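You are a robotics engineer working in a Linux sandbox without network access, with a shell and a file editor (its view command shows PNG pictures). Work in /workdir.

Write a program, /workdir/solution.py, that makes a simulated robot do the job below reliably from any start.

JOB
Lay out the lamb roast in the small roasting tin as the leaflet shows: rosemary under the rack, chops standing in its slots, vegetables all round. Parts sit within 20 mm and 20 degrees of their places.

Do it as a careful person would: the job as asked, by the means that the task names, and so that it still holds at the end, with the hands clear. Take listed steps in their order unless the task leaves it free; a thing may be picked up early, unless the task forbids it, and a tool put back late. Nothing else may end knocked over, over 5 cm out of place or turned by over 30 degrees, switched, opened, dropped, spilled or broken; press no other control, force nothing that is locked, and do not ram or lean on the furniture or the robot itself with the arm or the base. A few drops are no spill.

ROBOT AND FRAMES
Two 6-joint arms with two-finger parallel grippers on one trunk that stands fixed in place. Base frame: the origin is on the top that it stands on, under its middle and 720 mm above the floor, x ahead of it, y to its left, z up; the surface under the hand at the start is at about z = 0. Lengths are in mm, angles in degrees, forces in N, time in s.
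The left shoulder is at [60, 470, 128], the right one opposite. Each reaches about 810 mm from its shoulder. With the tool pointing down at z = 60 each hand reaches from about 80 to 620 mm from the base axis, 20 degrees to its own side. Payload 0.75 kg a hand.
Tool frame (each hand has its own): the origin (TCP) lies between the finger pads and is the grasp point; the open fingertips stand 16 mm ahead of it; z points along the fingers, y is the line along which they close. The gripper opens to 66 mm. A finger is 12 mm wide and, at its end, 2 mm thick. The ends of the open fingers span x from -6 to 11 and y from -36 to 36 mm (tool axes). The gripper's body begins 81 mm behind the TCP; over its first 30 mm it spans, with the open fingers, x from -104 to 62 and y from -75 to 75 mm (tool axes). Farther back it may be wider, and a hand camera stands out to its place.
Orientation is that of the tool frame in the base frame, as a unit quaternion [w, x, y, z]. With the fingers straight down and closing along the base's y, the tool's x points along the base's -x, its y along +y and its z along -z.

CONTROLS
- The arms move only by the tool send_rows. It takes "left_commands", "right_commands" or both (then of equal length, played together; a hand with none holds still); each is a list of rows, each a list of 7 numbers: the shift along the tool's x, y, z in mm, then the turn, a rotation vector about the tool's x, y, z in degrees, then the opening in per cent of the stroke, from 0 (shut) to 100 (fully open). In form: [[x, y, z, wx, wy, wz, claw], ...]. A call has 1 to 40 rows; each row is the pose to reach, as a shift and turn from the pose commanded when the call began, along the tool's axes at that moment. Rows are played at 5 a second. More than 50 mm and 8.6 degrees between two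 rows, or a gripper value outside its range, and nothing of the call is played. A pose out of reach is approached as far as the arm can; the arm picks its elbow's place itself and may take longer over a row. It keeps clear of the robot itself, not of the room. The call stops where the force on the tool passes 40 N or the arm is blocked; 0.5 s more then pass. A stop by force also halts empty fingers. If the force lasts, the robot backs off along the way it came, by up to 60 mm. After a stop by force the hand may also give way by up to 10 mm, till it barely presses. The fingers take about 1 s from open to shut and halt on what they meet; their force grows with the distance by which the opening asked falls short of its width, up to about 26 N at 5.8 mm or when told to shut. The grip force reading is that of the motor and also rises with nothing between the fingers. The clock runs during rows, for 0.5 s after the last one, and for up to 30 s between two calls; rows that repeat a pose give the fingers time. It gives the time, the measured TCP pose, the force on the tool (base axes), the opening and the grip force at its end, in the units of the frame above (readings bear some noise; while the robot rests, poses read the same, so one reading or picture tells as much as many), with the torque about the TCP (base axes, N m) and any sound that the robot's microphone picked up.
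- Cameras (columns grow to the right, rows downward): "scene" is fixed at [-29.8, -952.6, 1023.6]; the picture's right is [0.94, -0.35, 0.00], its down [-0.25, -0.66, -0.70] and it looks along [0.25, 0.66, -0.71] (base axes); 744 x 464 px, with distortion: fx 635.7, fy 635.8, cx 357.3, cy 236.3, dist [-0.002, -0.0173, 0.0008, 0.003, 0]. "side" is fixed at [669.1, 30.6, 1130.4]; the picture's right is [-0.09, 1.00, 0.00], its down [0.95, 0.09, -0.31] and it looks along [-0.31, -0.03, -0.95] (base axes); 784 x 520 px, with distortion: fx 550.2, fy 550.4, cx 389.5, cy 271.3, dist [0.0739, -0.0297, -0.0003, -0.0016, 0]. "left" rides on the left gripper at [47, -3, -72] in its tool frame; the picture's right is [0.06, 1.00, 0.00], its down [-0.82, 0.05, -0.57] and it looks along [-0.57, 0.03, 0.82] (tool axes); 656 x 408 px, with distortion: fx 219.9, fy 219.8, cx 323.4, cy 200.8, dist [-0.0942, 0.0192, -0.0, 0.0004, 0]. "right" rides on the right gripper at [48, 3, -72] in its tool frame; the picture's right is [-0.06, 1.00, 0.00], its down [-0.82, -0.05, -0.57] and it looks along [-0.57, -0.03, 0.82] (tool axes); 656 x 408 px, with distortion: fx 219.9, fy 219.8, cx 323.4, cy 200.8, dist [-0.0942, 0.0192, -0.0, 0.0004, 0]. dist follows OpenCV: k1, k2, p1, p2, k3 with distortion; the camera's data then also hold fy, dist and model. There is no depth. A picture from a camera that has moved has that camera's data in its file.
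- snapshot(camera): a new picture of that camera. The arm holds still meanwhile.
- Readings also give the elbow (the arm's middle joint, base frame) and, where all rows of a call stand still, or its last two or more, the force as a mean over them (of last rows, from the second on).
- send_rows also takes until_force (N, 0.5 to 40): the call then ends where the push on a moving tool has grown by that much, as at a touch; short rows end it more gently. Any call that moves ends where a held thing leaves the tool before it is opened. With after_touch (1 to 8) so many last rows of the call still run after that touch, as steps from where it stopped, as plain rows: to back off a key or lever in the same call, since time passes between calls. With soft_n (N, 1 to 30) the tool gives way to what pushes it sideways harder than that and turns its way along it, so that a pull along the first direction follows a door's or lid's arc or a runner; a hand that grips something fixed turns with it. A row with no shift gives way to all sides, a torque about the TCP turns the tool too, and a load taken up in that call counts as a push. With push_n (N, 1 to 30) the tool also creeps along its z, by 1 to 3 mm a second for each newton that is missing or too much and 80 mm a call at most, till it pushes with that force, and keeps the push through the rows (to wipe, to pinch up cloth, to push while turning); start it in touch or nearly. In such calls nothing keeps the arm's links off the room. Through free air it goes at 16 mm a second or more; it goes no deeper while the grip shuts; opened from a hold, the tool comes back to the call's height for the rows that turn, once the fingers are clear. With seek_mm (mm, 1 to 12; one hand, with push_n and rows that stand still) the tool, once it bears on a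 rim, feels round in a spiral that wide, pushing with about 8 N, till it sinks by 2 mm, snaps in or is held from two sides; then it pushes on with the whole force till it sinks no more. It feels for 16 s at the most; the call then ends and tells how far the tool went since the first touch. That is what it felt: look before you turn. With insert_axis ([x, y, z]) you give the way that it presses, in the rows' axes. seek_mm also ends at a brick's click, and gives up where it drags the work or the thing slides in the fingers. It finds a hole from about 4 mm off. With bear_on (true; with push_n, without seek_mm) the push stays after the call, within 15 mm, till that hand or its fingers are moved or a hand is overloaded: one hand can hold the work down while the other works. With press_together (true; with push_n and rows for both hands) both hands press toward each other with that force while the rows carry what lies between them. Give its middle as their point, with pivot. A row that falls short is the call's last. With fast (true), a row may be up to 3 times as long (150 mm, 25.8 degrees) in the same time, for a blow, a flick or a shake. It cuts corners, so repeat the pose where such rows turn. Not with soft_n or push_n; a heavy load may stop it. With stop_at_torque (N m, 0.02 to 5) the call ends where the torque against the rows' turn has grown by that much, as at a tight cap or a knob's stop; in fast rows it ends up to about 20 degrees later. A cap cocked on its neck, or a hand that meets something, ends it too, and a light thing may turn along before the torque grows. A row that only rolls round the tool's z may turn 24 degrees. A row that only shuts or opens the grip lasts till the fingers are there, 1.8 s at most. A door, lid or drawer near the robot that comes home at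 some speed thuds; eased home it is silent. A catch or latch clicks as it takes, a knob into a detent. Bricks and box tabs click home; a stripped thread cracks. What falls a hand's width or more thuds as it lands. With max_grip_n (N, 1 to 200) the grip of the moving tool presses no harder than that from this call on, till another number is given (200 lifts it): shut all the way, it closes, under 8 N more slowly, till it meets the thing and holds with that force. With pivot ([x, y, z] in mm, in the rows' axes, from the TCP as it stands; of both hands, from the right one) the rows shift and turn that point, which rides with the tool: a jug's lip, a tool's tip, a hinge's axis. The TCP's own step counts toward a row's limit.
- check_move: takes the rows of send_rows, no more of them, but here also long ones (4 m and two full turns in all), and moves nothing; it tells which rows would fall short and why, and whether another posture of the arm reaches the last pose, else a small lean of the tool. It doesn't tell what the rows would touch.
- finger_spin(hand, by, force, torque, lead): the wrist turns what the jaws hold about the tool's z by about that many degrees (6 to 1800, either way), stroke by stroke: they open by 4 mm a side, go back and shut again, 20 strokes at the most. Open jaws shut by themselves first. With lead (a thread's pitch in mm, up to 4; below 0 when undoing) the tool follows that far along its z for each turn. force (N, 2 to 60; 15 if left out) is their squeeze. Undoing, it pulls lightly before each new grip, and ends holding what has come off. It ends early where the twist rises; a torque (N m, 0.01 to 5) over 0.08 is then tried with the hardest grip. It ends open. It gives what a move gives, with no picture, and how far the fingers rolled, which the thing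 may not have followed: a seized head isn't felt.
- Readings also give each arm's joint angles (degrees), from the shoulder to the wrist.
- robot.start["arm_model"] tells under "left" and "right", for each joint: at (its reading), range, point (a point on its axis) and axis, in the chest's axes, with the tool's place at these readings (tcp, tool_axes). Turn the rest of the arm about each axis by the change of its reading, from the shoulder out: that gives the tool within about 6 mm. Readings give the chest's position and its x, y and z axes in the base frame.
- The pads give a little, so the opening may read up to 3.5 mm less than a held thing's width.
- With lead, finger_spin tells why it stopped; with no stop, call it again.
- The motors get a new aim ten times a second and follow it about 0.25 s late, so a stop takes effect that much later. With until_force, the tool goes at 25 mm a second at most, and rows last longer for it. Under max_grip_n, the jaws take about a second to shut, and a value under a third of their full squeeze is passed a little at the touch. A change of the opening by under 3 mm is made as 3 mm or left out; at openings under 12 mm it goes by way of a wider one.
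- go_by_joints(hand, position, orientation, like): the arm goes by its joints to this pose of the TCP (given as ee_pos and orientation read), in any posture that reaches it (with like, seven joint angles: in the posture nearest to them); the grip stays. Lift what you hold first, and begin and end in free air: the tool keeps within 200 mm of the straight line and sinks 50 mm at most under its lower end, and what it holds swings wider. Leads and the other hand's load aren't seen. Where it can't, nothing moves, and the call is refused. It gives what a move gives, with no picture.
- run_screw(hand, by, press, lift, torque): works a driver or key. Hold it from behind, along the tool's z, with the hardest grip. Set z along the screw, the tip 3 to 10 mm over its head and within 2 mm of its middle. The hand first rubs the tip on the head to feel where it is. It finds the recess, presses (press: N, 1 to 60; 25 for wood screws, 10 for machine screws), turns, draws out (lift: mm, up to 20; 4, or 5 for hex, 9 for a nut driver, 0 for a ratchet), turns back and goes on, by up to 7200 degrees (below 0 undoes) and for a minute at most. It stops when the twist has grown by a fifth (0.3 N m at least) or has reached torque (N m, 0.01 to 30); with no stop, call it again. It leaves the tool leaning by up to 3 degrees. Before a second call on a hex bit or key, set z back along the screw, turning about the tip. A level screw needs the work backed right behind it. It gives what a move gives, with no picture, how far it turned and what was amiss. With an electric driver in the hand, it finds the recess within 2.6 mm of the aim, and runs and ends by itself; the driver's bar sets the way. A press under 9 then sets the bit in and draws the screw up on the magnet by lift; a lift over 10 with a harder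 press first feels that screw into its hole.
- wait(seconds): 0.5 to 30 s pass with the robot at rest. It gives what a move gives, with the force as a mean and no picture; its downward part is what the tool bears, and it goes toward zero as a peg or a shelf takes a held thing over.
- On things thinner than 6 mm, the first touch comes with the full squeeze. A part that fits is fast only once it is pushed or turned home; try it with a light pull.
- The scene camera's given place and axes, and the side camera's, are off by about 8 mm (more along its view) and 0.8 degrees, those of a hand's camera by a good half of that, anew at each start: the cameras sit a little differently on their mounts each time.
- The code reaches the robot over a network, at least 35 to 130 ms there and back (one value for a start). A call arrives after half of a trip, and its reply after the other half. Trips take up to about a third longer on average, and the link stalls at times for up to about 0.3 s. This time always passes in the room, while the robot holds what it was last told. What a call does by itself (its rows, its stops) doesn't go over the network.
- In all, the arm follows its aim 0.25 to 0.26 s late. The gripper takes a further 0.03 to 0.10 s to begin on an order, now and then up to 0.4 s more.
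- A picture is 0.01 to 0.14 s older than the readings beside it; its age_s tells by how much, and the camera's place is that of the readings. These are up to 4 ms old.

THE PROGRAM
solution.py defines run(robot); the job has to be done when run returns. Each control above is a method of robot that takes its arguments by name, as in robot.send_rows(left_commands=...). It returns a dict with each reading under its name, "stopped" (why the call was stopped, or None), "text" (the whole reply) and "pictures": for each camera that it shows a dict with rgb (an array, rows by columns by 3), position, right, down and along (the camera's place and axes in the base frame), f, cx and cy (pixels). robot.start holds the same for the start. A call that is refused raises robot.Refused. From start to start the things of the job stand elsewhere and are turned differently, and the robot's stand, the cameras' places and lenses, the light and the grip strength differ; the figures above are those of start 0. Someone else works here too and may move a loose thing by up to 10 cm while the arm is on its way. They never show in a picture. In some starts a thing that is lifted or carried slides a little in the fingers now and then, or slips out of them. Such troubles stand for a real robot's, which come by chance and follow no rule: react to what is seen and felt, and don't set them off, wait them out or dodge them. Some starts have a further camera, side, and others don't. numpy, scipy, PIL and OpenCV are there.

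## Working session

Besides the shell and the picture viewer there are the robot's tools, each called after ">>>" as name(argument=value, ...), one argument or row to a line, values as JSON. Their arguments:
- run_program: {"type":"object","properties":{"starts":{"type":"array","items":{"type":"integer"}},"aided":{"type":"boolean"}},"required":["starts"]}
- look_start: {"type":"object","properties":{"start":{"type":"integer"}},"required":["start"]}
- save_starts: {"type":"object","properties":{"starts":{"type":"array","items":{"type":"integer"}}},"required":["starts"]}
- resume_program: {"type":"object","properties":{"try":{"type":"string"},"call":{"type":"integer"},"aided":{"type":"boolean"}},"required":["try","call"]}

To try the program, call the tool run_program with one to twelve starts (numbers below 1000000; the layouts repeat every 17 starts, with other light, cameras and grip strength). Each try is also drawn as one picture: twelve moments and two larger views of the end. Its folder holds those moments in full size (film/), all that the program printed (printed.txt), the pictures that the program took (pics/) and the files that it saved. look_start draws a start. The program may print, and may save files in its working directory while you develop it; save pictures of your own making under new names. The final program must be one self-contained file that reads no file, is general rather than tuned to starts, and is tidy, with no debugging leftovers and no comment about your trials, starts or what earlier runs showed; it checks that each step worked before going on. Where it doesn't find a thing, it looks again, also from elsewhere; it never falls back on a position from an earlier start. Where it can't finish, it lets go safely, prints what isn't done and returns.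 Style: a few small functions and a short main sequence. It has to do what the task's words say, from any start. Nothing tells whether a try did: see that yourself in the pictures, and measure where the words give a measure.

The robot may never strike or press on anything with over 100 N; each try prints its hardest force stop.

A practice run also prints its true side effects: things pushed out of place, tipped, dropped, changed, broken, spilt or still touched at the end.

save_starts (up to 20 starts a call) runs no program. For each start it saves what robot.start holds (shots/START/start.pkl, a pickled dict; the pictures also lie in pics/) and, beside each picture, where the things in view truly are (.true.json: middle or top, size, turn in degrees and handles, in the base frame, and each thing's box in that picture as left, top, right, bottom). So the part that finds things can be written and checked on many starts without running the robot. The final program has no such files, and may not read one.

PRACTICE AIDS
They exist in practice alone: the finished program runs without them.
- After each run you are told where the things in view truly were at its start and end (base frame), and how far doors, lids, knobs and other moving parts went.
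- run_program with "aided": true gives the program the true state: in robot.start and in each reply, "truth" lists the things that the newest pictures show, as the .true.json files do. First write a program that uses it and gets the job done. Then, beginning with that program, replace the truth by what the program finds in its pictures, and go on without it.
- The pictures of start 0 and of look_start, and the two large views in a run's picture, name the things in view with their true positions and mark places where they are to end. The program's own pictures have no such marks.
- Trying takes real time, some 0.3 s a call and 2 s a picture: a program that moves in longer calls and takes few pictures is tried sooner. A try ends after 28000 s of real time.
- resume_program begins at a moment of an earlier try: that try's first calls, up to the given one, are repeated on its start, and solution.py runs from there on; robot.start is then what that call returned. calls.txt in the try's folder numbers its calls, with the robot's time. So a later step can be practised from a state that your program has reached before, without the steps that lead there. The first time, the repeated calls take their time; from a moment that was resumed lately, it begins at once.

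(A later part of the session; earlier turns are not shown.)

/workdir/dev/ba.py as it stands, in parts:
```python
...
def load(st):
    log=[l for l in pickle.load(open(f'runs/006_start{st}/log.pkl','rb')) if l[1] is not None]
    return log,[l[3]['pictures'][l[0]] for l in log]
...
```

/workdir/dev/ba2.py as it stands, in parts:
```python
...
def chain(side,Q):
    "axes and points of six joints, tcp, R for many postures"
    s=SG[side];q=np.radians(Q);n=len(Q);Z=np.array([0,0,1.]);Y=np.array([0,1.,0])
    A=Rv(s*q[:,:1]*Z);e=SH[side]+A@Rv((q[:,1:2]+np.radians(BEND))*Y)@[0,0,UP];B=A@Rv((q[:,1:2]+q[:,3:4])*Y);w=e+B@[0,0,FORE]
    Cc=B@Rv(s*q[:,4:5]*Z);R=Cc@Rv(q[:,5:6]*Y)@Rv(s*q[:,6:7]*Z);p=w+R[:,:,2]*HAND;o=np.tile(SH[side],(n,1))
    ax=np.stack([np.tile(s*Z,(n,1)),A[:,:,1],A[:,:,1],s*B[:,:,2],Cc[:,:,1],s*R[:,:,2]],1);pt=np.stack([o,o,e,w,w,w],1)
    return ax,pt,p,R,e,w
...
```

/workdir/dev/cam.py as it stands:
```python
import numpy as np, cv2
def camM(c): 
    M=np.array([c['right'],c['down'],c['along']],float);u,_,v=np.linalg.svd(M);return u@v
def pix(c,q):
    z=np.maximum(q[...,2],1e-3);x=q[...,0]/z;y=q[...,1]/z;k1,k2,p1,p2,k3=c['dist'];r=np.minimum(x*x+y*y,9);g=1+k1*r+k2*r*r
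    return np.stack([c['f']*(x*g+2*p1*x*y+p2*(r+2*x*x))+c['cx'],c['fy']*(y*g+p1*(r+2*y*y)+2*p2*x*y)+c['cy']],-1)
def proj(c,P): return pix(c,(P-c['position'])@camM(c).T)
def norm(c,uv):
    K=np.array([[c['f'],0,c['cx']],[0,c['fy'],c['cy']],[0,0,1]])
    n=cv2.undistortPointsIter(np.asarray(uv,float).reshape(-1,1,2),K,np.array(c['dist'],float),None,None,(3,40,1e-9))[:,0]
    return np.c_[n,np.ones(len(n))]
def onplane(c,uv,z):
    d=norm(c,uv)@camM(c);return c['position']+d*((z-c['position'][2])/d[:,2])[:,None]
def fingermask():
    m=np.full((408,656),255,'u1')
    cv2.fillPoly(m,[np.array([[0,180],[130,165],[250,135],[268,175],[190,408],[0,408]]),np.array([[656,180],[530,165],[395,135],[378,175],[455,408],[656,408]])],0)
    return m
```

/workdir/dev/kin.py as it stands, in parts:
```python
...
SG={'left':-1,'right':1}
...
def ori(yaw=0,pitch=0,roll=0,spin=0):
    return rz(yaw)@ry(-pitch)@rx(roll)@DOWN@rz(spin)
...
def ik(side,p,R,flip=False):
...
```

View /workdir/view/a.png

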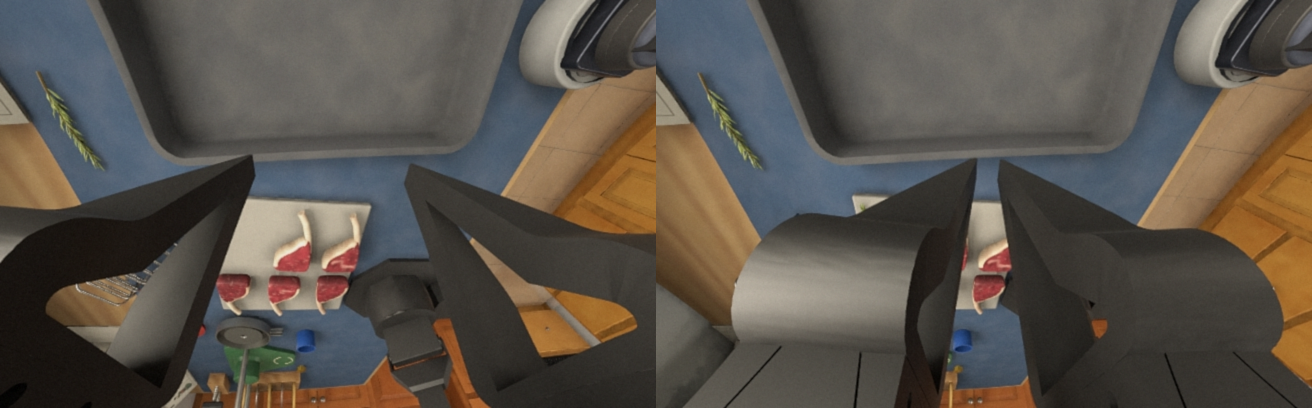

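```bash
cd /workdir/dev
cat > design.py <<'E'
import sys,pickle
from cam import *
from ba2 import chain,Rv,skew
from kin import *
np.set_printoptions(precision=1,suppress=True,linewidth=200)
c0=pickle.load(open('../shots/0/start.pkl','rb'))['pictures']['left']
CM=np.array([[0,1,0],[-.82,0,-.57],[-.57,0,.82]]);u,_,v=np.linalg.svd(CM);CM=u@v;CP=np.array([47.4,0,-71.3])
FM=fingermask()
gx,gy=np.meshgrid(np.arange(60,661,40),np.arange(-780,781,40));G=np.c_[gx.ravel(),gy.ravel(),np.zeros(gx.size)+15]
lx,ly=np.meshgrid(np.arange(30,290,50),np.arange(-250,151,50));L=np.c_[595+.643*lx.ravel(),ly.ravel(),.766*lx.ravel()]
P=np.r_[G,L];NG=len(G)
Wt=np.where(abs(G[:,1])<600,1,.6)*np.where((G[:,0]<100)|(G[:,0]>630),.4,1)
HP=np.array([[0,36,16],[0,-36,16],[20,75,-73],[20,-75,-73],[-24,75,-73],[-24,-75,-73],[63,0,-75],[-115,30,-96],[-115,-30,-96],[-115,0,-140],[40,0,-230],[-40,0,-230],[0,40,-230],[0,-40,-230]])
def full(q): return np.insert(np.atleast_2d(q),2,0,axis=1)
def view(side,q):
    ax,pt,p,R,e,w=[a[0] for a in chain(side,full(q))]
    T=p+R@CP;M=CM@R.T;d=P-T;qq=d@M.T;uv=pix(c0,qq);n=np.linalg.norm(d,axis=1)
    iu=np.clip(uv.round().astype(int),0,[655,407]);ok=(qq[:,2]>.45*n)&(uv>12).all(1)&(uv<[644,396]).all(1)&(FM[iu[:,1],iu[:,0]]>0)
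    cs=-d[:,2]/n;cs[NG:]=-(d[NG:]@[-.766,0,.643])/n[NG:];ok&=(cs>.5)&(n<620)
    qual=ok*(300/n)**2*cs*np.clip((cs-.45)/.3,0,1)/np.maximum(qq[:,2]/n,.7)
    b=d/n[:,None];Pr=(np.eye(3)-b[:,:,None]*b[:,None])/n[:,None,None]*ok[:,None,None]*220/.6
    J=np.zeros((len(P),3,15))
    for j in range(6): J[:,:,j]=-np.cross(ax[j],P-pt[j])*np.pi/180
    J[:,:,6:9]=-R
    for j in range(3): J[:,:,9+j]=-np.cross(R[:,j],d)*np.pi/180
    J[:,:,12:]=-np.eye(3)
    hp=p+HP@R.T
    good=hp[:,2].min()>=235 and hp[:,0].max()<660 and (hp[:,2]-(hp[:,0]-585)*1.19).min()>90 and np.hypot(hp[:,0],hp[:,1]).min()>190 and (hp[:,1]*-SG[side]).min()>-150 and abs(hp[:,1]).max()<800 and w[2]>260 and np.hypot(hp[:,0]-60,abs(hp[:,1])-470).min()>130
    return qual[:NG],Pr,Pr@J,good,p,T
MIR=np.array([1,1,1,1,1,1])
SIG=np.tile([2.5,.5,.5,4,2.5,3.5,4,4,4,.4,.4,.4,3,3,3],2)
rng=np.random.default_rng(int(sys.argv[1]));N=int(sys.argv[2])
TEST=np.array([ik('left',[x,y,30],ori(yaw,pit))[[0,1,3,4,5,6]] for x,y,yaw,pit in[(300,0,0,0),(500,300,60,0),(250,300,-60,0),(400,-50,-60,25),(300,450,90,35),(200,100,-120,0)]])
ax,pt,p,R,e,w=chain('left',full(TEST));JT=np.zeros((len(TEST),3,30))
for j in range(6): JT[:,:,j]=np.cross(ax[:,j],p-pt[:,j])*np.pi/180
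JT[:,:,12:15]=np.eye(3);JT=JT.reshape(-1,30)
def both(q): return [view(s,q) for s in('left','right')]
def score(Vs,show=False):
    Q=np.array([v[0] for b in Vs for v in b]);S=-np.sort(-Q,axis=0)
    cov=(Wt*(np.log(.08+S[0])+np.log(.08+S[1])+.5*np.log(.08+S[2]))).sum()/Wt.sum()
    V=np.zeros((len(P),3,3))+np.eye(3)/50**2;W=np.zeros((len(P),3,30));U=np.diag(1/SIG**2)
    for b in Vs:
        for k,v in enumerate(b):
            sl=slice(15*k,15*k+15);V+=v[1].transpose(0,2,1)@v[1];W[:,:,sl]+=v[1].transpose(0,2,1)@v[2];A=v[2].reshape(-1,15);U[sl,sl]+=A.T@A
    C=np.linalg.inv(U-W.reshape(-1,30).T@np.linalg.solve(V,W).reshape(-1,30));sd=np.sqrt(np.diag(C))
    cal=sd[3]*2+sd[4]*3+sd[6]+sd[7]+sd[8]*.7+sd[0]*3
    if show: print('cov',cov,'sd',np.round(sd[:15],2).tolist());print((S[1].reshape(gx.shape).T[::-1,::-1]*10).round().astype(int))
    return cov-.25*cal
LO=np.array([-45,-30,25,-80,30,-160]);HI=np.array([85,50,125,80,116,160])
def rand():
    while True:
        q=rng.uniform(LO,HI).round();b=both(q)
        if b[0][3]: return q,b
Q,Vs=map(list,zip(*[rand() for _ in range(N)]));best=score(Vs)
for it in range(7000):
    k=rng.integers(N)
    if rng.random()<.2: q,b=rand()
    else:
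        q=np.clip(Q[k]+rng.normal(size=6)*[6,4,5,12,8,20]*rng.random(),LO,HI).round();b=both(q)
        if not b[0][3]: continue
    s=score(Vs[:k]+[b]+Vs[k+1:])
    if s>best: best=s;Q[k]=q;Vs[k]=b
print(best);score(Vs,True)
for q,b in sorted(zip(Q,Vs),key=lambda t:-t[0][0]): print(q.astype(int).tolist(),b[0][4],b[0][5])
E
export OMP_NUM_THREADS=1; (python design.py 1 10 > d1.txt &  python design.py 2 10 > d2.txt; wait); cat d1.txt; tail -11 d2.txt; head -2 d2.txt
```

```text
-0.9668154771900357
cov -0.6724477025193987 sd [0.16, 0.05, 0.03, 0.01, 0.02, 0.4, 0.13, 0.36, 0.15, 0.02, 0.02, 0.4, 1.95, 1.52, 1.45]
[[ 1  2  8  8  8  4  5  5  5  3  3  4  5  5  3  3  2  3  4  5  5  4  3  2  3  3  5  5  4  3  3  5  5  5  4  8  8  8  2  1]
 [ 6  7  8  9  8  8  7  6  5  5  6  6  6  6  6  3  3  6  5  6  6  5  6  3  3  6  6  6  6  6  5  5  6  7  8  8  9  8  7  6]
 [ 6  7  8  9  8  8  7  6  7  5  6  7  7  7  7  8  7  7  6  7  7  6  7  7  8  7  7  7  7  6  5  7  6  7  8  8  9  8  7  6]
 [ 3  3  4  9  8  8  7  7  7  7  7  7  7  7  8  9  8  8  7  7  7  7  8  8  9  8  7  7  7  7  7  7  7  7  8  8  9  4  3  3]
 [ 4  5  4  8  8  6  7  7  8  8  8  7  8  8  9  6  7  7  7  7  7  7  7  7  9  9  8  8  7  8  8  8  7  7  6  8  8  4  5  4]
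 [ 5  6  7  7  8  6  7  8  8  8  7  7  7  7  6  6  8  8  8  6  6  8  8  8  6  7  8  8  7  7  8  8  8  7  6  8  7  7  6  5]
 [ 6  7  7  8  7  6  7  5  8  6  7  7  8  7  7  7  6  9  8  9  9  8  9  6  7  7  7  8  7  7  6  8  5  7  6  7  8  7  7  6]
 [ 6  7  7  7  6  6  7  6  6  7  7  7  8  4  8  7  7 10  9  9  9  9 10  7  7  8  9  8  7  7  7  6  6  7  6  6  7  7  7  6]
 [ 6  6  6  6  7  7  7  7  6  8  6  7  8  8  9 11  7 10  9 10 10  9 10  7 11  9  8  8  7  6  8  6  7  7  7  7  6  6  6  6]
 [ 5  5  5  5  5  8  8  7  7  7  6  7  7  8  9  8  8  8  9 10 10  9  8  8  8  9  8  7  7  6  7  7  7  8  8  5  5  5  5  5]
 [ 5  5  5  5  5  8  8  8  7  7  5  6  6  8  9  9  8  8  9 10 10  9  8  8  9  9  8  6  6  5  7  7  8  8  8  5  5  5  5  5]
 [ 6  4  4  4  5  9  9  9  8  7  7  6  6  6  9  9  8  7  9  9  9  9  7  8  9  9  6  6  6  7  7  8  9  9  9  5  4  4  7  6]
 [ 5  6  7  8  9  9  9  9  9  8  6  6  6  5  9  8  8  7  6  9  9  6  7  8  8  9  5  6  6  6  8  9  9  9  9  9  8  7  6  5]
 [ 5  6  6  2  3  8  9  9  8  7  7  6  6  5  7  7  7  6  6  8  8  6  6  7  7  7  5  6  6  7  7  8  9  9  8  3  2  6  6  5]
 [ 4  5  6  2  3  3  8  8  7  7  6  6  6  5  6  6  6  6  5  7  7  5  6  6  6  6  5  6  6  6  7  7  8  8  3  3  1  6  5  4]
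 [ 4  4  1  2  2  2  3  7  6  6  5  5  5  4  5  5  5  6  5  6  6  5  6  5  5  5  4  5  5  5  6  6  7  3  2  2  2  5  4  4]]
[68, -18, 114, -42, 64, -80] [297.2 203.6 258.7] [280.4 229.7 338.5]
[55, 7, 76, 6, 111, -74] [242.2 175.9 262.3] [288.4 201.9 329.5]
[54, 28, 46, 9, 100, 128] [330.4  45.5 251.1] [320.7  13.4 329.9]
[50, 9, 81, -38, 102, -110] [386.5 267.9 261. ] [401.8 240.7 340.7]
[31, 37, 29, 5, 116, 77] [476.5 201.5 254.5] [447.6 172.2 329.6]
[19, -23, 114, -27, 66, -150] [386.1 445.3 258.4] [390.3 426.9 341.9]
[-15, 17, 63, 5, 95, 138] [506.7 571.7 251.2] [540.8 554.3 327.8]
[-22, -21, 108, 2, 112, -18] [232.2 532.6 256.6] [207.6 541.6 338.1]
[-34, 15, 67, 10, 83, 152] [480.5 712.1 254.1] [503.2 716.9 336.5]
[-44, -30, 113, 3, 85, 93] [240.7 630.1 259.3] [261.9 589.9 331.9]
 [3 4 5 6 7 8 8 7 3 3 5 5 4 4 4 5 3 3 3 3 3 3 3 3 5 4 4 4 5 5 3 3 7 8 8 7 6 5 4 3]]
[45, -21, 108, 4, 69, 110] [283.7 228.  263.3] [245.7 210.3 338. ]
[44, 25, 50, 5, 103, 137] [391.9 125.9 253.3] [395.9  84.8 328.3]
[34, 20, 66, 43, 93, 63] [363.6 101.1 264.1] [354.5 129.5 344.4]
[-3, -27, 112, 6, 108, 13] [231.9 459.1 255.1] [203.  455.6 335.7]
[-4, 2, 87, 28, 91, 72] [435.6 402.3 254.6] [421.2 395.1 338.7]
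[-11, -22, 108, 11, 93, 105] [308.5 479.5 253.5] [324.8 450.6 332.5]
[-13, 26, 50, -16, 100, -102] [523.9 632.7 252.1] [520.5 658.3 333.7]
[-21, 1, 96, 43, 107, 93] [375.6 451.6 258.8] [402.3 474.1 337. ]
[-30, 10, 75, 13, 79, 144] [484.4 664.1 252.2] [503.9 664.1 335.6]
[-33, -19, 106, -20, 98, -43] [225.  657.8 259.9] [198.4 646.  340.4]
-0.9958258168792399
cov -0.7014867250099069 sd [0.16, 0.05, 0.04, 0.01, 0.02, 0.4, 0.13, 0.35, 0.15, 0.02, 0.02, 0.4, 1.94, 1.51, 1.45]
```

```bash
cd /workdir; df -h . | tail -1; du -sh runs; ls runs/007_start9 runs/007_start9/pics; head -20 runs/007_start9/calls.txt; cat runs/007_start9/pics/*right*.json | head -c 1200; cd dev; cat ba3.py; python -c "
import pickle,cv2,glob,numpy as np
log=pickle.load(open('runs/007_start9/log.pkl','rb'))
a=log[0][1]['pictures']['right']['rgb']
for f in sorted(glob.glob('runs/007_start9/pics/*right*.png'))[:3]: print(f,np.abs(cv2.imread(f)[...,::-1].astype(int)-a).max())
"
```

```text
/dev/vda        252G  1.9G   80G   3% /
413M	runs
runs/007_start9:
calls.txt
film
film.png
log.pkl
pics
printed.txt
solution.py

runs/007_start9/pics:
000_left.json
000_left.png
000_right.json
000_right.png
000_scene.json
000_scene.png
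000_side.json
000_side.png
007_right.json
007_right.png
008_left.json
008_left.png
012_right.json
012_right.png
016_right.json
016_right.png
019_right.json
019_right.png
023_right.json
023_right.png
024_left.json
024_left.png
028_right.json
028_right.png
031_right.json
031_right.png
035_right.json
035_right.png
1 1.8 s send_rows
2 2.9 s send_rows
3 7.9 s send_rows
4 10.9 s send_rows
5 12.1 s send_rows
6 12.2 s snapshot
7 12.3 s snapshot
8 15.3 s send_rows
9 16.5 s send_rows
10 16.6 s snapshot
11 19.6 s send_rows
12 20.8 s send_rows
13 20.9 s snapshot
14 23.9 s send_rows
15 25.1 s send_rows
16 25.1 s snapshot
17 33.2 s send_rows
18 34.4 s send_rows
19 34.5 s snapshot
20 34.5 s snapshot
{"position": [279.4, -130.1, 285.6], "right": [0.054, 0.9985, -0.0122], "down": [0.8211, -0.0374, 0.5695], "along": [0.5682, -0.0408, -0.8219], "f": 219.9, "cx": 323.4, "cy": 200.8, "fy": 219.8, "dist": [-0.0942, 0.0192, -0.0, 0.0004, 0], "model": "radial", "age_s": 0.053}{"position": [277.0, -227.2, 263.7], "right": [-0.9979, 0.0326, 0.0567], "down": [0.0538, -0.0852, 0.9949], "along": [0.0373, 0.9958, 0.0833], "f": 219.9, "cx": 323.4, "cy": 200.8, "fy": 219.8, "dist": [-0.0942, 0.0192, -0.0, 0.0004, 0], "model": "radial", "age_s": 0.028}{"position": [276.7, -227.3, 263.7], "right": [-0.9979, 0.0329, 0.0567], "down": [0.0537, -0.0856, 0.9949], "along": [0.0377, 0.9958, 0.0836], "f": 219.9, "cx": 323.4, "cy": 200.8, "fy": 219.8, "dist": [-0.0942, 0.0192, -0.0, 0.0004, 0], "model": "radial", "age_s": 0.049}{"position": [276.5, -227.4, 263.7], "right": [-0.9979, 0.0333, 0.0564], "down": [0.0534, -0.0863, 0.9949], "along": [0.0379, 0.9957, 0.0843], "f": 219.9, "cx": 323.4, "cy": 200.8, "fy": 219.8, "dist": [-0.0942, 0.0192, -0.0, 0.0004, 0], "model": "radial", "age_s": 0.045}{"position": [276.3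, -227.4, 263.9], "right": [-0.9979, 0.0334, 0.0561], "down": [0.053, -0.0867, 0.9948], "alofrom ba2 import *
for st in sys.argv[1:]:
  log,C=load(st);obs,P=pickle.load(open(f'dev/tracks{st}.pkl','rb'));Tf,Mf,P,e,S=pickle.load(open(f'dev/free{st}.pkl','rb'))
  obs=obs[e<1.5];print(st,'free',np.median(e[e<1.5]).round(3))
  T0=np.array([c['position'] for c in C]);M0=np.array([camM(c) for c in C]);D={}
  for side,rg in (('left',range(45)),('right',range(45,90))):
    Q=np.array([log[i][2][side+'_joint angles'] for i in rg]);D[side]=(np.array(rg),Q,torque(side,Q),chain(side,Q))
  groups={'off':[3]*6,'cam':[5]*3+[.5]*3,'flex':[.5]*6,'gain':[.02]*6,'len':[4]*3,'shift':[5]*3,'tilt':[.5]*3,'h1':[.5]*12,'h2':[.5]*12}
  for use in (('off','cam'),('off','cam','shift'),('off','cam','len'),('off','cam','gain'),('off','cam','h1'),('off','cam','h2'),('off','cam','flex','shift','len'),tuple(groups)):
    sig=np.concatenate([groups[g] for g in use]*2).astype(float)
    def split(y):
        o={g:np.zeros(len(v)) for g,v in groups.items()};i=0
        for g in use: o[g]=y[i:i+len(groups[g])];i+=len(groups[g])
        return o
    def posefn(x):
        T=T0.copy();M=M0.copy()
        for y,side in zip(x.reshape(2,-1),D):
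            o=split(y);rg,Q,tau,ch=D[side];Q2=Q.copy();J=[0,1,3,4,5,6];q=np.radians(Q[:,J])
            Q2[:,J]+=o['off']+tau*o['flex']+o['gain']*(Q[:,J]-Q[:,J].mean(0))+o['h1'][:6]*np.sin(q)+o['h1'][6:]*np.cos(q)+o['h2'][:6]*np.sin(2*q)+o['h2'][6:]*np.cos(2*q)
            c2=chain(side,Q2);R0=ch[3];B=Rv(np.radians(o['tilt']));R1=B@c2[3];dR=R1@Rv(np.radians(o['cam'][3:]))@R0.transpose(0,2,1)
            p=c2[2]+o['len'][0]*(c2[4]-SH[side])/UP+o['len'][1]*(c2[5]-c2[4])/FORE;p=(p-SH[side])@B.T+SH[side]
            T[rg]=p+o['shift']+np.einsum('nij,nj->ni',R1,np.einsum('nji,nj->ni',R0,T0[rg]-ch[2])+o['cam'][:3]);M[rg]=M0[rg]@dR.transpose(0,2,1)
        return T,M
    x,P2,e2,H,_=bundle(posefn,np.zeros(len(sig)),sig,obs,P,iters=16)
    print(st,use,'px',np.median(e2).round(3),np.percentile(e2,90).round(2))
    if use[-1] in('len','gain') :
        for y in x.reshape(2,-1): print('    ',{g:str(split(y)[g]) for g in use[1:]})
runs/007_start9/pics/000_right.png 225
runs/007_start9/pics/007_right.png 0
runs/007_start9/pics/012_right.png 146
```

```bash
mkdir -p /workdir/dev/src; cd /workdir/dev
cat > src/10_geometry.py <<'E'
"""Lay out the lamb roast in the roasting tin as the leaflet shows.

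The hand cameras survey the table, which also calibrates the arms. Each part is then found by
its outline, carried to its place and checked there. Lengths are in mm, angles in degrees, and
a pose is a 4 x 4 matrix.
"""
import itertools
from dataclasses import dataclass, field

import cv2
import numpy as np
from scipy import ndimage, optimize, sparse
from scipy.spatial import cKDTree
from scipy.spatial.transform import Rotation

# ---------------------------------------------------------------- poses and kinematics

X, Y, Z = range(3)
SHOULDER = {"left": (60, 470, 128), "right": (60, -470, 128)}
MIRROR = {"left": np.array([-1, 1, 1, -1, 1, -1]), "right": np.ones(6)}
UPPER_ARM, FOREARM, HAND = (60, 300), 300, 199.7
LOWEST = np.array([-110, -60, 15, -115, 15, -168])
HIGHEST = np.array([110, 68, 160, 115, 122, 168])


def turn(axis, degrees):
    angle = np.radians(degrees)
    i, j = (axis + 1) % 3, (axis + 2) % 3
    pose = np.tile(np.eye(4), np.shape(angle) + (1, 1))
    pose[..., i, i] = pose[..., j, j] = np.cos(angle)
    pose[..., j, i], pose[..., i, j] = np.sin(angle), -np.sin(angle)
    return pose


def shift(x=0, y=0, z=0):
    step = np.stack(np.broadcast_arrays(x, y, z), -1)
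    pose = np.tile(np.eye(4), step.shape[:-1] + (1, 1))
    pose[..., :3, 3] = step
    return pose


def nudge(step):
    """The poses that shift by step[:3] and turn by the rotation vector step[3:]."""
    pose = shift(*step[..., :3].T)
    pose[..., :3, :3] = Rotation.from_rotvec(step[..., 3:], degrees=True).as_matrix()
    return pose


def step_between(start, end):
    """Shift and rotation vector from one pose to another, in the axes of the first."""
    change = np.linalg.inv(start) @ end
    rotation = Rotation.from_matrix(change[..., :3, :3]).as_rotvec(degrees=True)
    return np.concatenate([change[..., :3, 3], rotation], -1)


def apply(pose, points):
    return points @ np.swapaxes(pose[..., :3, :3], -1, -2) + pose[..., None, :3, 3]


def length(vectors):
    return np.linalg.norm(vectors, axis=-1)


def forward(side, joints):
    """Tool pose for the six joint angles."""
    q = np.moveaxis(joints * MIRROR[side], -1, 0)
    elbow = shift(*SHOULDER[side]) @ turn(Z, q[0]) @ turn(Y, q[1]) @ shift(UPPER_ARM[0], 0, UPPER_ARM[1])
    wrist = elbow @ turn(Y, q[2]) @ shift(z=FOREARM)
    return wrist @ turn(Z, q[3]) @ turn(Y, q[4]) @ turn(Z, q[5]) @ shift(z=HAND)


def inverse(side, pose):
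    """Joint angles for a tool pose; out of reach, the elbow comes out straight, past its limit."""
    x, y, z = np.moveaxis(pose[..., :3, 3] - HAND * pose[..., :3, Z] - SHOULDER[side], -1, 0)
    upper, crook = np.hypot(*UPPER_ARM), np.arctan2(*UPPER_ARM)
    bend = np.arccos(np.clip((x * x + y * y + z * z - upper ** 2 - FOREARM ** 2) / (2 * upper * FOREARM), -1, 1))
    rise = np.arctan2(np.hypot(x, y), z) - np.arctan2(FOREARM * np.sin(bend), upper + FOREARM * np.cos(bend))
    arm = np.degrees([np.arctan2(y, x), rise - crook, bend + crook])
    rest = turn(Y, -arm[1] - arm[2]) @ turn(Z, -arm[0]) @ pose
    wrist = np.degrees([np.arctan2(rest[..., 1, 2], rest[..., 0, 2]), np.arccos(np.clip(rest[..., 2, 2], -1, 1)),
                        np.arctan2(rest[..., 2, 1], -rest[..., 2, 0])])
    return np.stack([*arm, *wrist], -1) * MIRROR[side]


E
cat > src/probe_survey.py <<'E'
SURVEY = np.array([[54, 28, 46, 9, 100, 128], [31, 37, 29, 5, 116, 77], [55, 7, 76, 6, 111, -74], [68, -18, 114, -42, 64, -80],
                   [50, 9, 81, -38, 102, -110], [19, -23, 114, -27, 66, -150], [-15, 17, 63, 5, 95, 138], [-34, 15, 67, 10, 83, 152],
                   [-44, -30, 113, 3, 85, 93], [-22, -21, 108, 2, 112, -18]], float)
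PARK = np.array([0, -25, 100, 0, 105, 0.])
class Arm:
    def __init__(self, robot, side):
        self.robot, self.side, self.reading = robot, side, robot.start
        self.command = forward(side, self.joints)
    @property
    def joints(self):
        return np.delete(self.reading[self.side + "_joint angles"], 2)
    def swing(self, goal):
        start = inverse(self.side, self.command)
        for n in itertools.count(1):
            path = forward(self.side, np.linspace(start, goal, n + 1))
            steps = step_between(path[:-1], path[1:])
            if length(steps[:, :3]).max() < 45 and length(steps[:, 3:]).max() < 8.3: break
        path = np.concatenate([path[1:], path[-1:], path[-1:], path[-1:]])
        for k in range(0, len(path), 40):
            rows = [[*s, 100] for s in step_between(self.command, path[k:k + 40]).tolist()]
            self.reading = self.robot.send_rows(**{self.side + "_commands": rows})
            self.command = path[k:k + 40][-1]
            if self.reading["stopped"]: print("stopped", self.reading["stopped"])
def run(robot):
    L, R = Arm(robot, "left"), Arm(robot, "right")
    R.swing(PARK)
    for arm in (L, R):
        for q in SURVEY:
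            arm.swing(q); robot.snapshot(camera=arm.side)
        arm.swing(PARK)
E
cat > src/debug.py <<'E'


import pickle as _pickle, time as _time, traceback as _tb
class _Log:
    def __init__(s, robot):
        s.r = robot; s.start = robot.start; s.Refused = robot.Refused; s.log = [("start", {}, s.strip(robot.start))]
    def strip(s, o):
        return {k: ({c: {a: b for a, b in p.items() if a != "rgb"} for c, p in v.items()} if k == "pictures" else v) for k, v in o.items()}
    def __getattr__(s, name):
        def call(**kw):
            o = getattr(s.r, name)(**kw); s.log.append((name, kw, s.strip(o))); return o
        return call
_run = run
def run(robot):
    global _LOG
    _LOG = r = _Log(robot); t = _time.process_time()
    try: _run(r)
    except Exception: print(_tb.format_exc()[-900:])
    finally:
        _pickle.dump(r.log, open("log.pkl", "wb")); print("calls", len(r.log), "cpu", round(_time.process_time() - t))
E
cat > build.py <<'E'
import sys
open('/workdir/solution.py','w').write(''.join(open('/workdir/dev/src/'+n+'.py').read() for n in sys.argv[1:]).rstrip()+'\n')
E
python build.py 10_geometry probe_survey debug
python - <<'E'
exec(open('/workdir/solution.py').read())
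HP=np.array([[0,36,16],[0,-36,16],[20,75,-73],[20,-75,-73],[-24,75,-73],[-24,-75,-73],[63,0,-75],[-115,30,-96],[-115,-30,-96],[-115,0,-140]])
print(forward('left',np.array([51.4,13.2,75.6,0,92.3,51.1]))[:3,3],forward('right',np.array([52.9,21.3,63.5,0,96.1,52.7]))[:3,3])
print(abs(inverse('left',forward('left',SURVEY))-SURVEY).max(),forward('left',PARK)[:3,3])
S=np.r_[[PARK],SURVEY,[PARK]]
for a,b in zip(S,S[1:]):
    P=apply(forward('left',np.linspace(a,b,30)),HP);print(P[...,2].min().round(),P[...,0].max().round(),np.hypot(P[...,0],P[...,1]).min().round(),P[...,1].min().round())
E
```

```text
[323.91384085 139.40084166 212.99214691] [ 337.78054238 -102.70828496  213.226705  ]
2.842170943040401e-14 [277.37073659 470.         303.19514535]
235.0 490.0 265.0 -1.0
235.0 587.0 265.0 -1.0
237.0 587.0 191.0 38.0
225.0 326.0 190.0 55.0
235.0 415.0 213.0 133.0
236.0 430.0 296.0 162.0
235.0 563.0 439.0 320.0
235.0 554.0 684.0 501.0
236.0 517.0 587.0 555.0
235.0 382.0 527.0 469.0
237.0 395.0 471.0 395.0
```

>>> run_program(
  starts=[0,1,2,3,4,5,6,7,8],
  aided=true,
)

```text
start 0: the program ran to its end; ended at 86 s after 45 calls; force stops 0; side effects: none; picture: runs/008_start0/film.png
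truly, at the start (base frame, mm): small roasting tin middle [254.0, 62.0, 23.0], turned 0.0 degrees; long rosemary sprig middle [533.0, 291.0, 5.0], turned -33.0 degrees; long rosemary sprig middle [511.0, 57.0, 5.0], turned -77.0 degrees; wire chop rack middle [588.0, 428.0, 29.0], turned 168.0 degrees; lamb chop middle [231.0, 502.0, 23.0], turned -13.0 degrees; lamb chop middle [321.0, 505.0, 23.0], turned -15.0 degrees; lamb chop middle [407.0, 503.0, 23.0], turned -12.0 degrees; lamb chop middle [230.0, 352.0, 23.0], turned 167.0 degrees; lamb chop middle [307.0, 351.0, 23.0], turned 164.0 degrees; potato round middle [433.0, -231.0, 24.0], turned -164.0 degrees; potato round middle [333.0, -192.0, 24.0], turned -52.0 degrees; potato round middle [588.0, -310.0, 12.0], turned -166.0 degrees; potato round middle [499.0, -442.0, 12.0], turned -177.0 degrees; tomato half middle [301.0, -270.0, 26.0], turned -93.0 degrees; tomato half middle [262.0, -353.0, 26.0], turned 82.0 degrees; tomato half middle [171.0, -325.0, 14.0], turned 4.0 degrees
truly, at the end (base frame, mm): small roasting tin middle [254.0, 62.0, 23.0], turned 0.0 degrees; long rosemary sprig middle [533.0, 291.0, 5.0], turned -33.0 degrees; long rosemary sprig middle [511.0, 57.0, 5.0], turned -77.0 degrees; wire chop rack middle [588.0, 428.0, 29.0], turned 168.0 degrees; lamb chop middle [231.0, 502.0, 23.0], turned -13.0 degrees; lamb chop middle [321.0, 505.0, 23.0], turned -15.0 degrees; lamb chop middle [407.0, 503.0, 23.0], turned -12.0 degrees; lamb chop middle [230.0, 352.0, 23.0], turned 167.0 degrees; lamb chop middle [307.0, 351.0, 23.0], turned 164.0 degrees; potato round middle [433.0, -231.0, 24.0], turned -164.0 degrees; potato round middle [333.0, -192.0, 24.0], turned -52.0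 degrees; potato round middle [588.0, -310.0, 12.0], turned -166.0 degrees; potato round middle [499.0, -442.0, 12.0], turned -177.0 degrees; tomato half middle [301.0, -270.0, 26.0], turned -93.0 degrees; tomato half middle [262.0, -353.0, 26.0], turned 82.0 degrees; tomato half middle [171.0, -325.0, 14.0], turned 4.0 degrees
calls 46 cpu 0

start 1: the program ran to its end; ended at 83 s after 45 calls; force stops 0; side effects: none; picture: runs/008_start1/film.png
truly, at the start (base frame, mm): small roasting tin middle [299.0, -14.0, 23.0], turned 178.0 degrees; long rosemary sprig middle [126.0, 267.0, 5.0], turned 48.0 degrees; long rosemary sprig middle [525.0, 19.0, 5.0], turned 77.0 degrees; wire chop rack middle [583.0, 269.0, 29.0], turned -72.0 degrees; lamb chop middle [251.0, 372.0, 23.0], turned -7.0 degrees; lamb chop middle [340.0, 384.0, 23.0], turned -9.0 degrees; lamb chop middle [426.0, 392.0, 23.0], turned -6.0 degrees; lamb chop middle [265.0, 223.0, 23.0], turned 173.0 degrees; lamb chop middle [342.0, 230.0, 23.0], turned 170.0 degrees; potato round middle [509.0, -375.0, 24.0], turned 58.0 degrees; potato round middle [240.0, -328.0, 24.0], turned 114.0 degrees; potato round middle [387.0, -538.0, 12.0], turned 16.0 degrees; potato round middle [577.0, -474.0, 12.0], turned 4.0 degrees; tomato half middle [407.0, -289.0, 26.0], turned -34.0 degrees; tomato half middle [134.0, -207.0, 14.0], turned -11.0 degrees; tomato half middle [517.0, -108.0, 14.0], turned -117.0 degrees
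truly, at the end (base frame, mm): small roasting tin middle [299.0, -14.0, 23.0], turned 178.0 degrees; long rosemary sprig middle [126.0, 267.0, 5.0], turned 48.0 degrees; long rosemary sprig middle [525.0, 19.0, 5.0], turned 77.0 degrees; wire chop rack middle [583.0, 269.0, 29.0], turned -72.0 degrees; lamb chop middle [251.0, 372.0, 23.0], turned -7.0 degrees; lamb chop middle [340.0, 384.0, 23.0], turned -9.0 degrees; lamb chop middle [426.0, 392.0, 23.0], turned -6.0 degrees; lamb chop middle [265.0, 223.0, 23.0], turned 173.0 degrees; lamb chop middle [342.0, 230.0, 23.0], turned 170.0 degrees; potato round middle [509.0, -375.0, 24.0], turned 58.0 degrees; potato round middle [240.0, -328.0, 24.0], turned 114.0 degrees; potato round middle [387.0, -538.0, 12.0], turned 16.0 degrees; potato round middle [577.0, -474.0, 12.0], turned 4.0 degrees; tomato half middle [407.0, -289.0, 26.0], turned -34.0 degrees; tomato half middle [134.0, -207.0, 14.0], turned -11.0 degrees; tomato half middle [517.0, -108.0, 14.0], turned -117.0 degrees
calls 46 cpu 0

start 2: the program ran to its end; ended at 82 s after 45 calls; force stops 0; side effects: none; picture: runs/008_start2/film.png
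truly, at the start (base frame, mm): small roasting tin middle [224.0, -218.0, 23.0], turned -180.0 degrees; long rosemary sprig middle [539.0, -25.0, 5.0], turned 177.0 degrees; long rosemary sprig middle [480.0, -211.0, 5.0], turned -31.0 degrees; wire chop rack middle [555.0, 109.0, 29.0], turned 170.0 degrees; lamb chop middle [208.0, 199.0, 23.0], turned -15.0 degrees; lamb chop middle [298.0, 198.0, 23.0], turned -17.0 degrees; lamb chop middle [383.0, 194.0, 23.0], turned -14.0 degrees; lamb chop middle [201.0, 49.0, 23.0], turned 165.0 degrees; lamb chop middle [278.0, 45.0, 23.0], turned 162.0 degrees; potato round middle [532.0, -408.0, 12.0], turned -177.0 degrees; potato round middle [593.0, -559.0, 12.0], turned -96.0 degrees; potato round middle [169.0, -712.0, 12.0], turned 167.0 degrees; potato round middle [532.0, -291.0, 12.0], turned 102.0 degrees; tomato half middle [422.0, -735.0, 14.0], turned -175.0 degrees; tomato half middle [292.0, -738.0, 14.0], turned -6.0 degrees; tomato half middle [377.0, -581.0, 26.0], turned -78.0 degrees
truly, at the end (base frame, mm): small roasting tin middle [224.0, -218.0, 23.0], turned -180.0 degrees; long rosemary sprig middle [539.0, -25.0, 5.0], turned 177.0 degrees; long rosemary sprig middle [480.0, -211.0, 5.0], turned -31.0 degrees; wire chop rack middle [555.0, 109.0, 29.0], turned 170.0 degrees; lamb chop middle [208.0, 199.0, 23.0], turned -15.0 degrees; lamb chop middle [298.0, 198.0, 23.0], turned -17.0 degrees; lamb chop middle [383.0, 194.0, 23.0], turned -14.0 degrees; lamb chop middle [201.0, 49.0, 23.0], turned 165.0 degrees; lamb chop middle [278.0, 45.0, 23.0], turned 162.0 degrees; potato round middle [532.0, -408.0, 12.0], turned -177.0 degrees; potato round middle [593.0, -559.0, 12.0], turned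 -96.0 degrees; potato round middle [169.0, -712.0, 12.0], turned 167.0 degrees; potato round middle [532.0, -291.0, 12.0], turned 102.0 degrees; tomato half middle [422.0, -735.0, 14.0], turned -175.0 degrees; tomato half middle [292.0, -738.0, 14.0], turned -6.0 degrees; tomato half middle [377.0, -581.0, 26.0], turned -78.0 degrees
calls 46 cpu 0

start 3: the program ran to its end; ended at 85 s after 45 calls; force stops 0; side effects: none; picture: runs/008_start3/film.png
truly, at the start (base frame, mm): small roasting tin middle [298.0, -58.0, 23.0], turned 3.0 degrees; long rosemary sprig middle [125.0, 154.0, 5.0], turned -104.0 degrees; long rosemary sprig middle [431.0, 234.0, 17.0], turned -90.0 degrees; wire chop rack middle [570.0, 363.0, 29.0], turned -1.0 degrees; lamb chop middle [235.0, 385.0, 23.0], turned -13.0 degrees; lamb chop middle [325.0, 387.0, 23.0], turned -15.0 degrees; lamb chop middle [411.0, 385.0, 23.0], turned -12.0 degrees; lamb chop middle [233.0, 235.0, 23.0], turned 167.0 degrees; lamb chop middle [310.0, 234.0, 23.0], turned 164.0 degrees; potato round middle [310.0, -447.0, 24.0], turned -107.0 degrees; potato round middle [449.0, -541.0, 12.0], turned -156.0 degrees; potato round middle [174.0, -356.0, 19.0], turned 76.0 degrees; potato round middle [533.0, -297.0, 19.0], turned 104.0 degrees; tomato half middle [315.0, -538.0, 14.0], turned -36.0 degrees; tomato half middle [548.0, -412.0, 14.0], turned 129.0 degrees; tomato half middle [296.0, -342.0, 26.0], turned 46.0 degrees
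truly, at the end (base frame, mm): small roasting tin middle [298.0, -58.0, 23.0], turned 3.0 degrees; long rosemary sprig middle [125.0, 154.0, 5.0], turned -104.0 degrees; long rosemary sprig middle [431.0, 234.0, 17.0], turned -90.0 degrees; wire chop rack middle [570.0, 363.0, 29.0], turned -1.0 degrees; lamb chop middle [235.0, 385.0, 23.0], turned -13.0 degrees; lamb chop middle [325.0, 387.0, 23.0], turned -15.0 degrees; lamb chop middle [411.0, 385.0, 23.0], turned -12.0 degrees; lamb chop middle [233.0, 235.0, 23.0], turned 167.0 degrees; lamb chop middle [310.0, 234.0, 23.0], turned 164.0 degrees; potato round middle [310.0, -447.0, 24.0], turned -107.0 degrees; potato round middle [449.0, -541.0, 12.0], turned -156.0 degrees; potato round middle [174.0, -356.0, 19.0], turned 76.0 degrees; potato round middle [533.0, -297.0, 19.0], turned 104.0 degrees; tomato half middle [315.0, -538.0, 14.0], turned -36.0 degrees; tomato half middle [548.0, -412.0, 14.0], turned 129.0 degrees; tomato half middle [296.0, -342.0, 26.0], turned 46.0 degrees
calls 46 cpu 0

start 4: the program ran to its end; ended at 87 s after 45 calls; force stops 0; side effects: none; picture: runs/008_start4/film.png
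truly, at the start (base frame, mm): small roasting tin middle [337.0, 73.0, 23.0], turned -91.0 degrees; long rosemary sprig middle [386.0, 368.0, 17.0], turned -84.0 degrees; long rosemary sprig middle [440.0, 374.0, 17.0], turned -84.0 degrees; wire chop rack middle [556.0, 376.0, 29.0], turned 102.0 degrees; lamb chop middle [229.0, 503.0, 23.0], turned -7.0 degrees; lamb chop middle [318.0, 515.0, 23.0], turned -9.0 degrees; lamb chop middle [404.0, 522.0, 23.0], turned -6.0 degrees; lamb chop middle [243.0, 354.0, 23.0], turned 173.0 degrees; lamb chop middle [320.0, 361.0, 23.0], turned 170.0 degrees; potato round middle [150.0, 111.0, 12.0], turned -101.0 degrees; potato round middle [399.0, -292.0, 24.0], turned 52.0 degrees; potato round middle [520.0, 65.0, 12.0], turned 149.0 degrees; potato round middle [527.0, -64.0, 12.0], turned -148.0 degrees; tomato half middle [139.0, 7.0, 14.0], turned -22.0 degrees; tomato half middle [574.0, -386.0, 14.0], turned -47.0 degrees; tomato half middle [318.0, -448.0, 14.0], turned -74.0 degrees
truly, at the end (base frame, mm): small roasting tin middle [337.0, 73.0, 23.0], turned -91.0 degrees; long rosemary sprig middle [386.0, 368.0, 17.0], turned -84.0 degrees; long rosemary sprig middle [440.0, 374.0, 17.0], turned -84.0 degrees; wire chop rack middle [556.0, 376.0, 29.0], turned 102.0 degrees; lamb chop middle [229.0, 503.0, 23.0], turned -7.0 degrees; lamb chop middle [318.0, 515.0, 23.0], turned -9.0 degrees; lamb chop middle [404.0, 522.0, 23.0], turned -6.0 degrees; lamb chop middle [243.0, 354.0, 23.0], turned 173.0 degrees; lamb chop middle [320.0, 361.0, 23.0], turned 170.0 degrees; potato round middle [150.0, 111.0, 12.0], turned -101.0 degrees; potato round middle [399.0, -292.0, 24.0], turned 52.0 degrees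; potato round middle [520.0, 65.0, 12.0], turned 149.0 degrees; potato round middle [527.0, -64.0, 12.0], turned -148.0 degrees; tomato half middle [139.0, 7.0, 14.0], turned -22.0 degrees; tomato half middle [574.0, -386.0, 14.0], turned -47.0 degrees; tomato half middle [318.0, -448.0, 14.0], turned -74.0 degrees
calls 46 cpu 0

start 5: the program ran to its end; ended at 86 s after 45 calls; force stops 0; side effects: none; picture: runs/008_start5/film.png
truly, at the start (base frame, mm): small roasting tin middle [340.0, 60.0, 23.0], turned -90.0 degrees; long rosemary sprig middle [121.0, 227.0, 5.0], turned -67.0 degrees; long rosemary sprig middle [425.0, 399.0, 17.0], turned 1.0 degrees; wire chop rack middle [599.0, 413.0, 29.0], turned -18.0 degrees; lamb chop middle [238.0, 520.0, 23.0], turned -15.0 degrees; lamb chop middle [328.0, 520.0, 23.0], turned -17.0 degrees; lamb chop middle [414.0, 515.0, 23.0], turned -14.0 degrees; lamb chop middle [231.0, 370.0, 23.0], turned 165.0 degrees; lamb chop middle [308.0, 367.0, 23.0], turned 162.0 degrees; potato round middle [162.0, 63.0, 12.0], turned 7.0 degrees; potato round middle [143.0, -325.0, 12.0], turned -158.0 degrees; potato round middle [400.0, -444.0, 12.0], turned 46.0 degrees; potato round middle [545.0, -397.0, 19.0], turned -3.0 degrees; tomato half middle [290.0, -305.0, 26.0], turned -166.0 degrees; tomato half middle [140.0, -233.0, 14.0], turned -2.0 degrees; tomato half middle [517.0, -8.0, 14.0], turned -64.0 degrees
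truly, at the end (base frame, mm): small roasting tin middle [340.0, 60.0, 23.0], turned -90.0 degrees; long rosemary sprig middle [121.0, 227.0, 5.0], turned -67.0 degrees; long rosemary sprig middle [425.0, 399.0, 17.0], turned 1.0 degrees; wire chop rack middle [599.0, 413.0, 29.0], turned -18.0 degrees; lamb chop middle [238.0, 520.0, 23.0], turned -15.0 degrees; lamb chop middle [328.0, 520.0, 23.0], turned -17.0 degrees; lamb chop middle [414.0, 515.0, 23.0], turned -14.0 degrees; lamb chop middle [231.0, 370.0, 23.0], turned 165.0 degrees; lamb chop middle [308.0, 367.0, 23.0], turned 162.0 degrees; potato round middle [162.0, 63.0, 12.0], turned 7.0 degrees; potato round middle [143.0, -325.0, 12.0], turned -158.0 degrees; potato round middle [400.0, -444.0, 12.0], turned 46.0 degrees; potato round middle [545.0, -397.0, 19.0], turned -3.0 degrees; tomato half middle [290.0, -305.0, 26.0], turned -166.0 degrees; tomato half middle [140.0, -233.0, 14.0], turned -2.0 degrees; tomato half middle [517.0, -8.0, 14.0], turned -64.0 degrees
calls 46 cpu 0

start 6: the program ran to its end; ended at 86 s after 45 calls; force stops 0; side effects: none; picture: runs/008_start6/film.png
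truly, at the start (base frame, mm): small roasting tin middle [340.0, 60.0, 23.0], turned -90.0 degrees; long rosemary sprig middle [103.0, 160.0, 5.0], turned -136.0 degrees; long rosemary sprig middle [438.0, 364.0, 17.0], turned -90.0 degrees; wire chop rack middle [594.0, 408.0, 29.0], turned 33.0 degrees; lamb chop middle [242.0, 516.0, 23.0], turned -13.0 degrees; lamb chop middle [332.0, 518.0, 23.0], turned -15.0 degrees; lamb chop middle [418.0, 516.0, 23.0], turned -12.0 degrees; lamb chop middle [239.0, 366.0, 23.0], turned 167.0 degrees; lamb chop middle [316.0, 365.0, 23.0], turned 164.0 degrees; potato round middle [543.0, -56.0, 12.0], turned 30.0 degrees; potato round middle [317.0, -155.0, 24.0], turned 135.0 degrees; potato round middle [540.0, -198.0, 20.0], turned 167.0 degrees; potato round middle [575.0, -277.0, 12.0], turned 157.0 degrees; tomato half middle [490.0, -272.0, 26.0], turned 77.0 degrees; tomato half middle [535.0, -129.0, 17.0], turned -3.0 degrees; tomato half middle [405.0, -270.0, 26.0], turned 150.0 degrees
truly, at the end (base frame, mm): small roasting tin middle [340.0, 60.0, 23.0], turned -90.0 degrees; long rosemary sprig middle [103.0, 160.0, 5.0], turned -136.0 degrees; long rosemary sprig middle [438.0, 364.0, 17.0], turned -90.0 degrees; wire chop rack middle [594.0, 408.0, 29.0], turned 33.0 degrees; lamb chop middle [242.0, 516.0, 23.0], turned -13.0 degrees; lamb chop middle [332.0, 518.0, 23.0], turned -15.0 degrees; lamb chop middle [418.0, 516.0, 23.0], turned -12.0 degrees; lamb chop middle [239.0, 366.0, 23.0], turned 167.0 degrees; lamb chop middle [316.0, 365.0, 23.0], turned 164.0 degrees; potato round middle [543.0, -56.0, 12.0], turned 30.0 degrees; potato round middle [317.0, -155.0, 24.0], turned 135.0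 degrees; potato round middle [540.0, -198.0, 20.0], turned 167.0 degrees; potato round middle [575.0, -277.0, 12.0], turned 157.0 degrees; tomato half middle [490.0, -272.0, 26.0], turned 77.0 degrees; tomato half middle [535.0, -129.0, 17.0], turned -3.0 degrees; tomato half middle [405.0, -270.0, 26.0], turned 150.0 degrees
calls 46 cpu 0

start 7: the program ran to its end; ended at 84 s after 45 calls; force stops 0; side effects: none; picture: runs/008_start7/film.png
truly, at the start (base frame, mm): small roasting tin middle [353.0, -130.0, 23.0], turned -85.0 degrees; long rosemary sprig middle [399.0, 143.0, 17.0], turned -88.0 degrees; long rosemary sprig middle [534.0, -229.0, 5.0], turned 84.0 degrees; wire chop rack middle [602.0, 180.0, 29.0], turned 25.0 degrees; lamb chop middle [251.0, 289.0, 23.0], turned -11.0 degrees; lamb chop middle [341.0, 294.0, 23.0], turned -13.0 degrees; lamb chop middle [427.0, 296.0, 23.0], turned -10.0 degrees; lamb chop middle [255.0, 138.0, 23.0], turned 169.0 degrees; lamb chop middle [332.0, 141.0, 23.0], turned 166.0 degrees; potato round middle [200.0, -359.0, 19.0], turned 110.0 degrees; potato round middle [331.0, -533.0, 24.0], turned 93.0 degrees; potato round middle [508.0, -458.0, 24.0], turned 101.0 degrees; potato round middle [544.0, -51.0, 12.0], turned -88.0 degrees; tomato half middle [154.0, -241.0, 14.0], turned -3.0 degrees; tomato half middle [358.0, -631.0, 14.0], turned 31.0 degrees; tomato half middle [507.0, -550.0, 26.0], turned -147.0 degrees
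truly, at the end (base frame, mm): small roasting tin middle [353.0, -130.0, 23.0], turned -85.0 degrees; long rosemary sprig middle [399.0, 143.0, 17.0], turned -88.0 degrees; long rosemary sprig middle [534.0, -229.0, 5.0], turned 84.0 degrees; wire chop rack middle [602.0, 180.0, 29.0], turned 25.0 degrees; lamb chop middle [251.0, 289.0, 23.0], turned -11.0 degrees; lamb chop middle [341.0, 294.0, 23.0], turned -13.0 degrees; lamb chop middle [427.0, 296.0, 23.0], turned -10.0 degrees; lamb chop middle [255.0, 138.0, 23.0], turned 169.0 degrees; lamb chop middle [332.0, 141.0, 23.0], turned 166.0 degrees; potato round middle [200.0, -359.0, 19.0], turned 110.0 degrees; potato round middle [331.0, -533.0, 24.0], turned 93.0 degrees; potato round middle [508.0, -458.0, 24.0], turned 101.0 degrees; potato round middle [544.0, -51.0, 12.0], turned -88.0 degrees; tomato half middle [154.0, -241.0, 14.0], turned -3.0 degrees; tomato half middle [358.0, -631.0, 14.0], turned 31.0 degrees; tomato half middle [507.0, -550.0, 26.0], turned -147.0 degrees
calls 46 cpu 0

start 8: the program ran to its end; ended at 84 s after 45 calls; force stops 0; side effects: none; picture: runs/008_start8/film.png
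truly, at the start (base frame, mm): small roasting tin middle [383.0, -82.0, 23.0], turned -3.0 degrees; long rosemary sprig middle [417.0, 198.0, 17.0], turned -174.0 degrees; long rosemary sprig middle [379.0, 103.0, 5.0], turned -162.0 degrees; wire chop rack middle [552.0, 277.0, 29.0], turned 109.0 degrees; lamb chop middle [217.0, 403.0, 23.0], turned -11.0 degrees; lamb chop middle [307.0, 408.0, 23.0], turned -13.0 degrees; lamb chop middle [393.0, 409.0, 23.0], turned -10.0 degrees; lamb chop middle [221.0, 252.0, 23.0], turned 169.0 degrees; lamb chop middle [298.0, 254.0, 23.0], turned 166.0 degrees; potato round middle [133.0, -331.0, 12.0], turned 97.0 degrees; potato round middle [286.0, -376.0, 24.0], turned 83.0 degrees; potato round middle [556.0, -360.0, 12.0], turned -13.0 degrees; potato round middle [564.0, -506.0, 12.0], turned 134.0 degrees; tomato half middle [134.0, -201.0, 14.0], turned 66.0 degrees; tomato half middle [226.0, -282.0, 26.0], turned -113.0 degrees; tomato half middle [227.0, -464.0, 26.0], turned 2.0 degrees
truly, at the end (base frame, mm): small roasting tin middle [383.0, -82.0, 23.0], turned -3.0 degrees; long rosemary sprig middle [417.0, 198.0, 17.0], turned -174.0 degrees; long rosemary sprig middle [379.0, 103.0, 5.0], turned -162.0 degrees; wire chop rack middle [552.0, 277.0, 29.0], turned 109.0 degrees; lamb chop middle [217.0, 403.0, 23.0], turned -11.0 degrees; lamb chop middle [307.0, 408.0, 23.0], turned -13.0 degrees; lamb chop middle [393.0, 409.0, 23.0], turned -10.0 degrees; lamb chop middle [221.0, 252.0, 23.0], turned 169.0 degrees; lamb chop middle [298.0, 254.0, 23.0], turned 166.0 degrees; potato round middle [133.0, -331.0, 12.0], turned 97.0 degrees; potato round middle [286.0, -376.0, 24.0], turned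 83.0 degrees; potato round middle [556.0, -360.0, 12.0], turned -13.0 degrees; potato round middle [564.0, -506.0, 12.0], turned 134.0 degrees; tomato half middle [134.0, -201.0, 14.0], turned 66.0 degrees; tomato half middle [226.0, -282.0, 26.0], turned -113.0 degrees; tomato half middle [227.0, -464.0, 26.0], turned 2.0 degrees
calls 46 cpu 0
```

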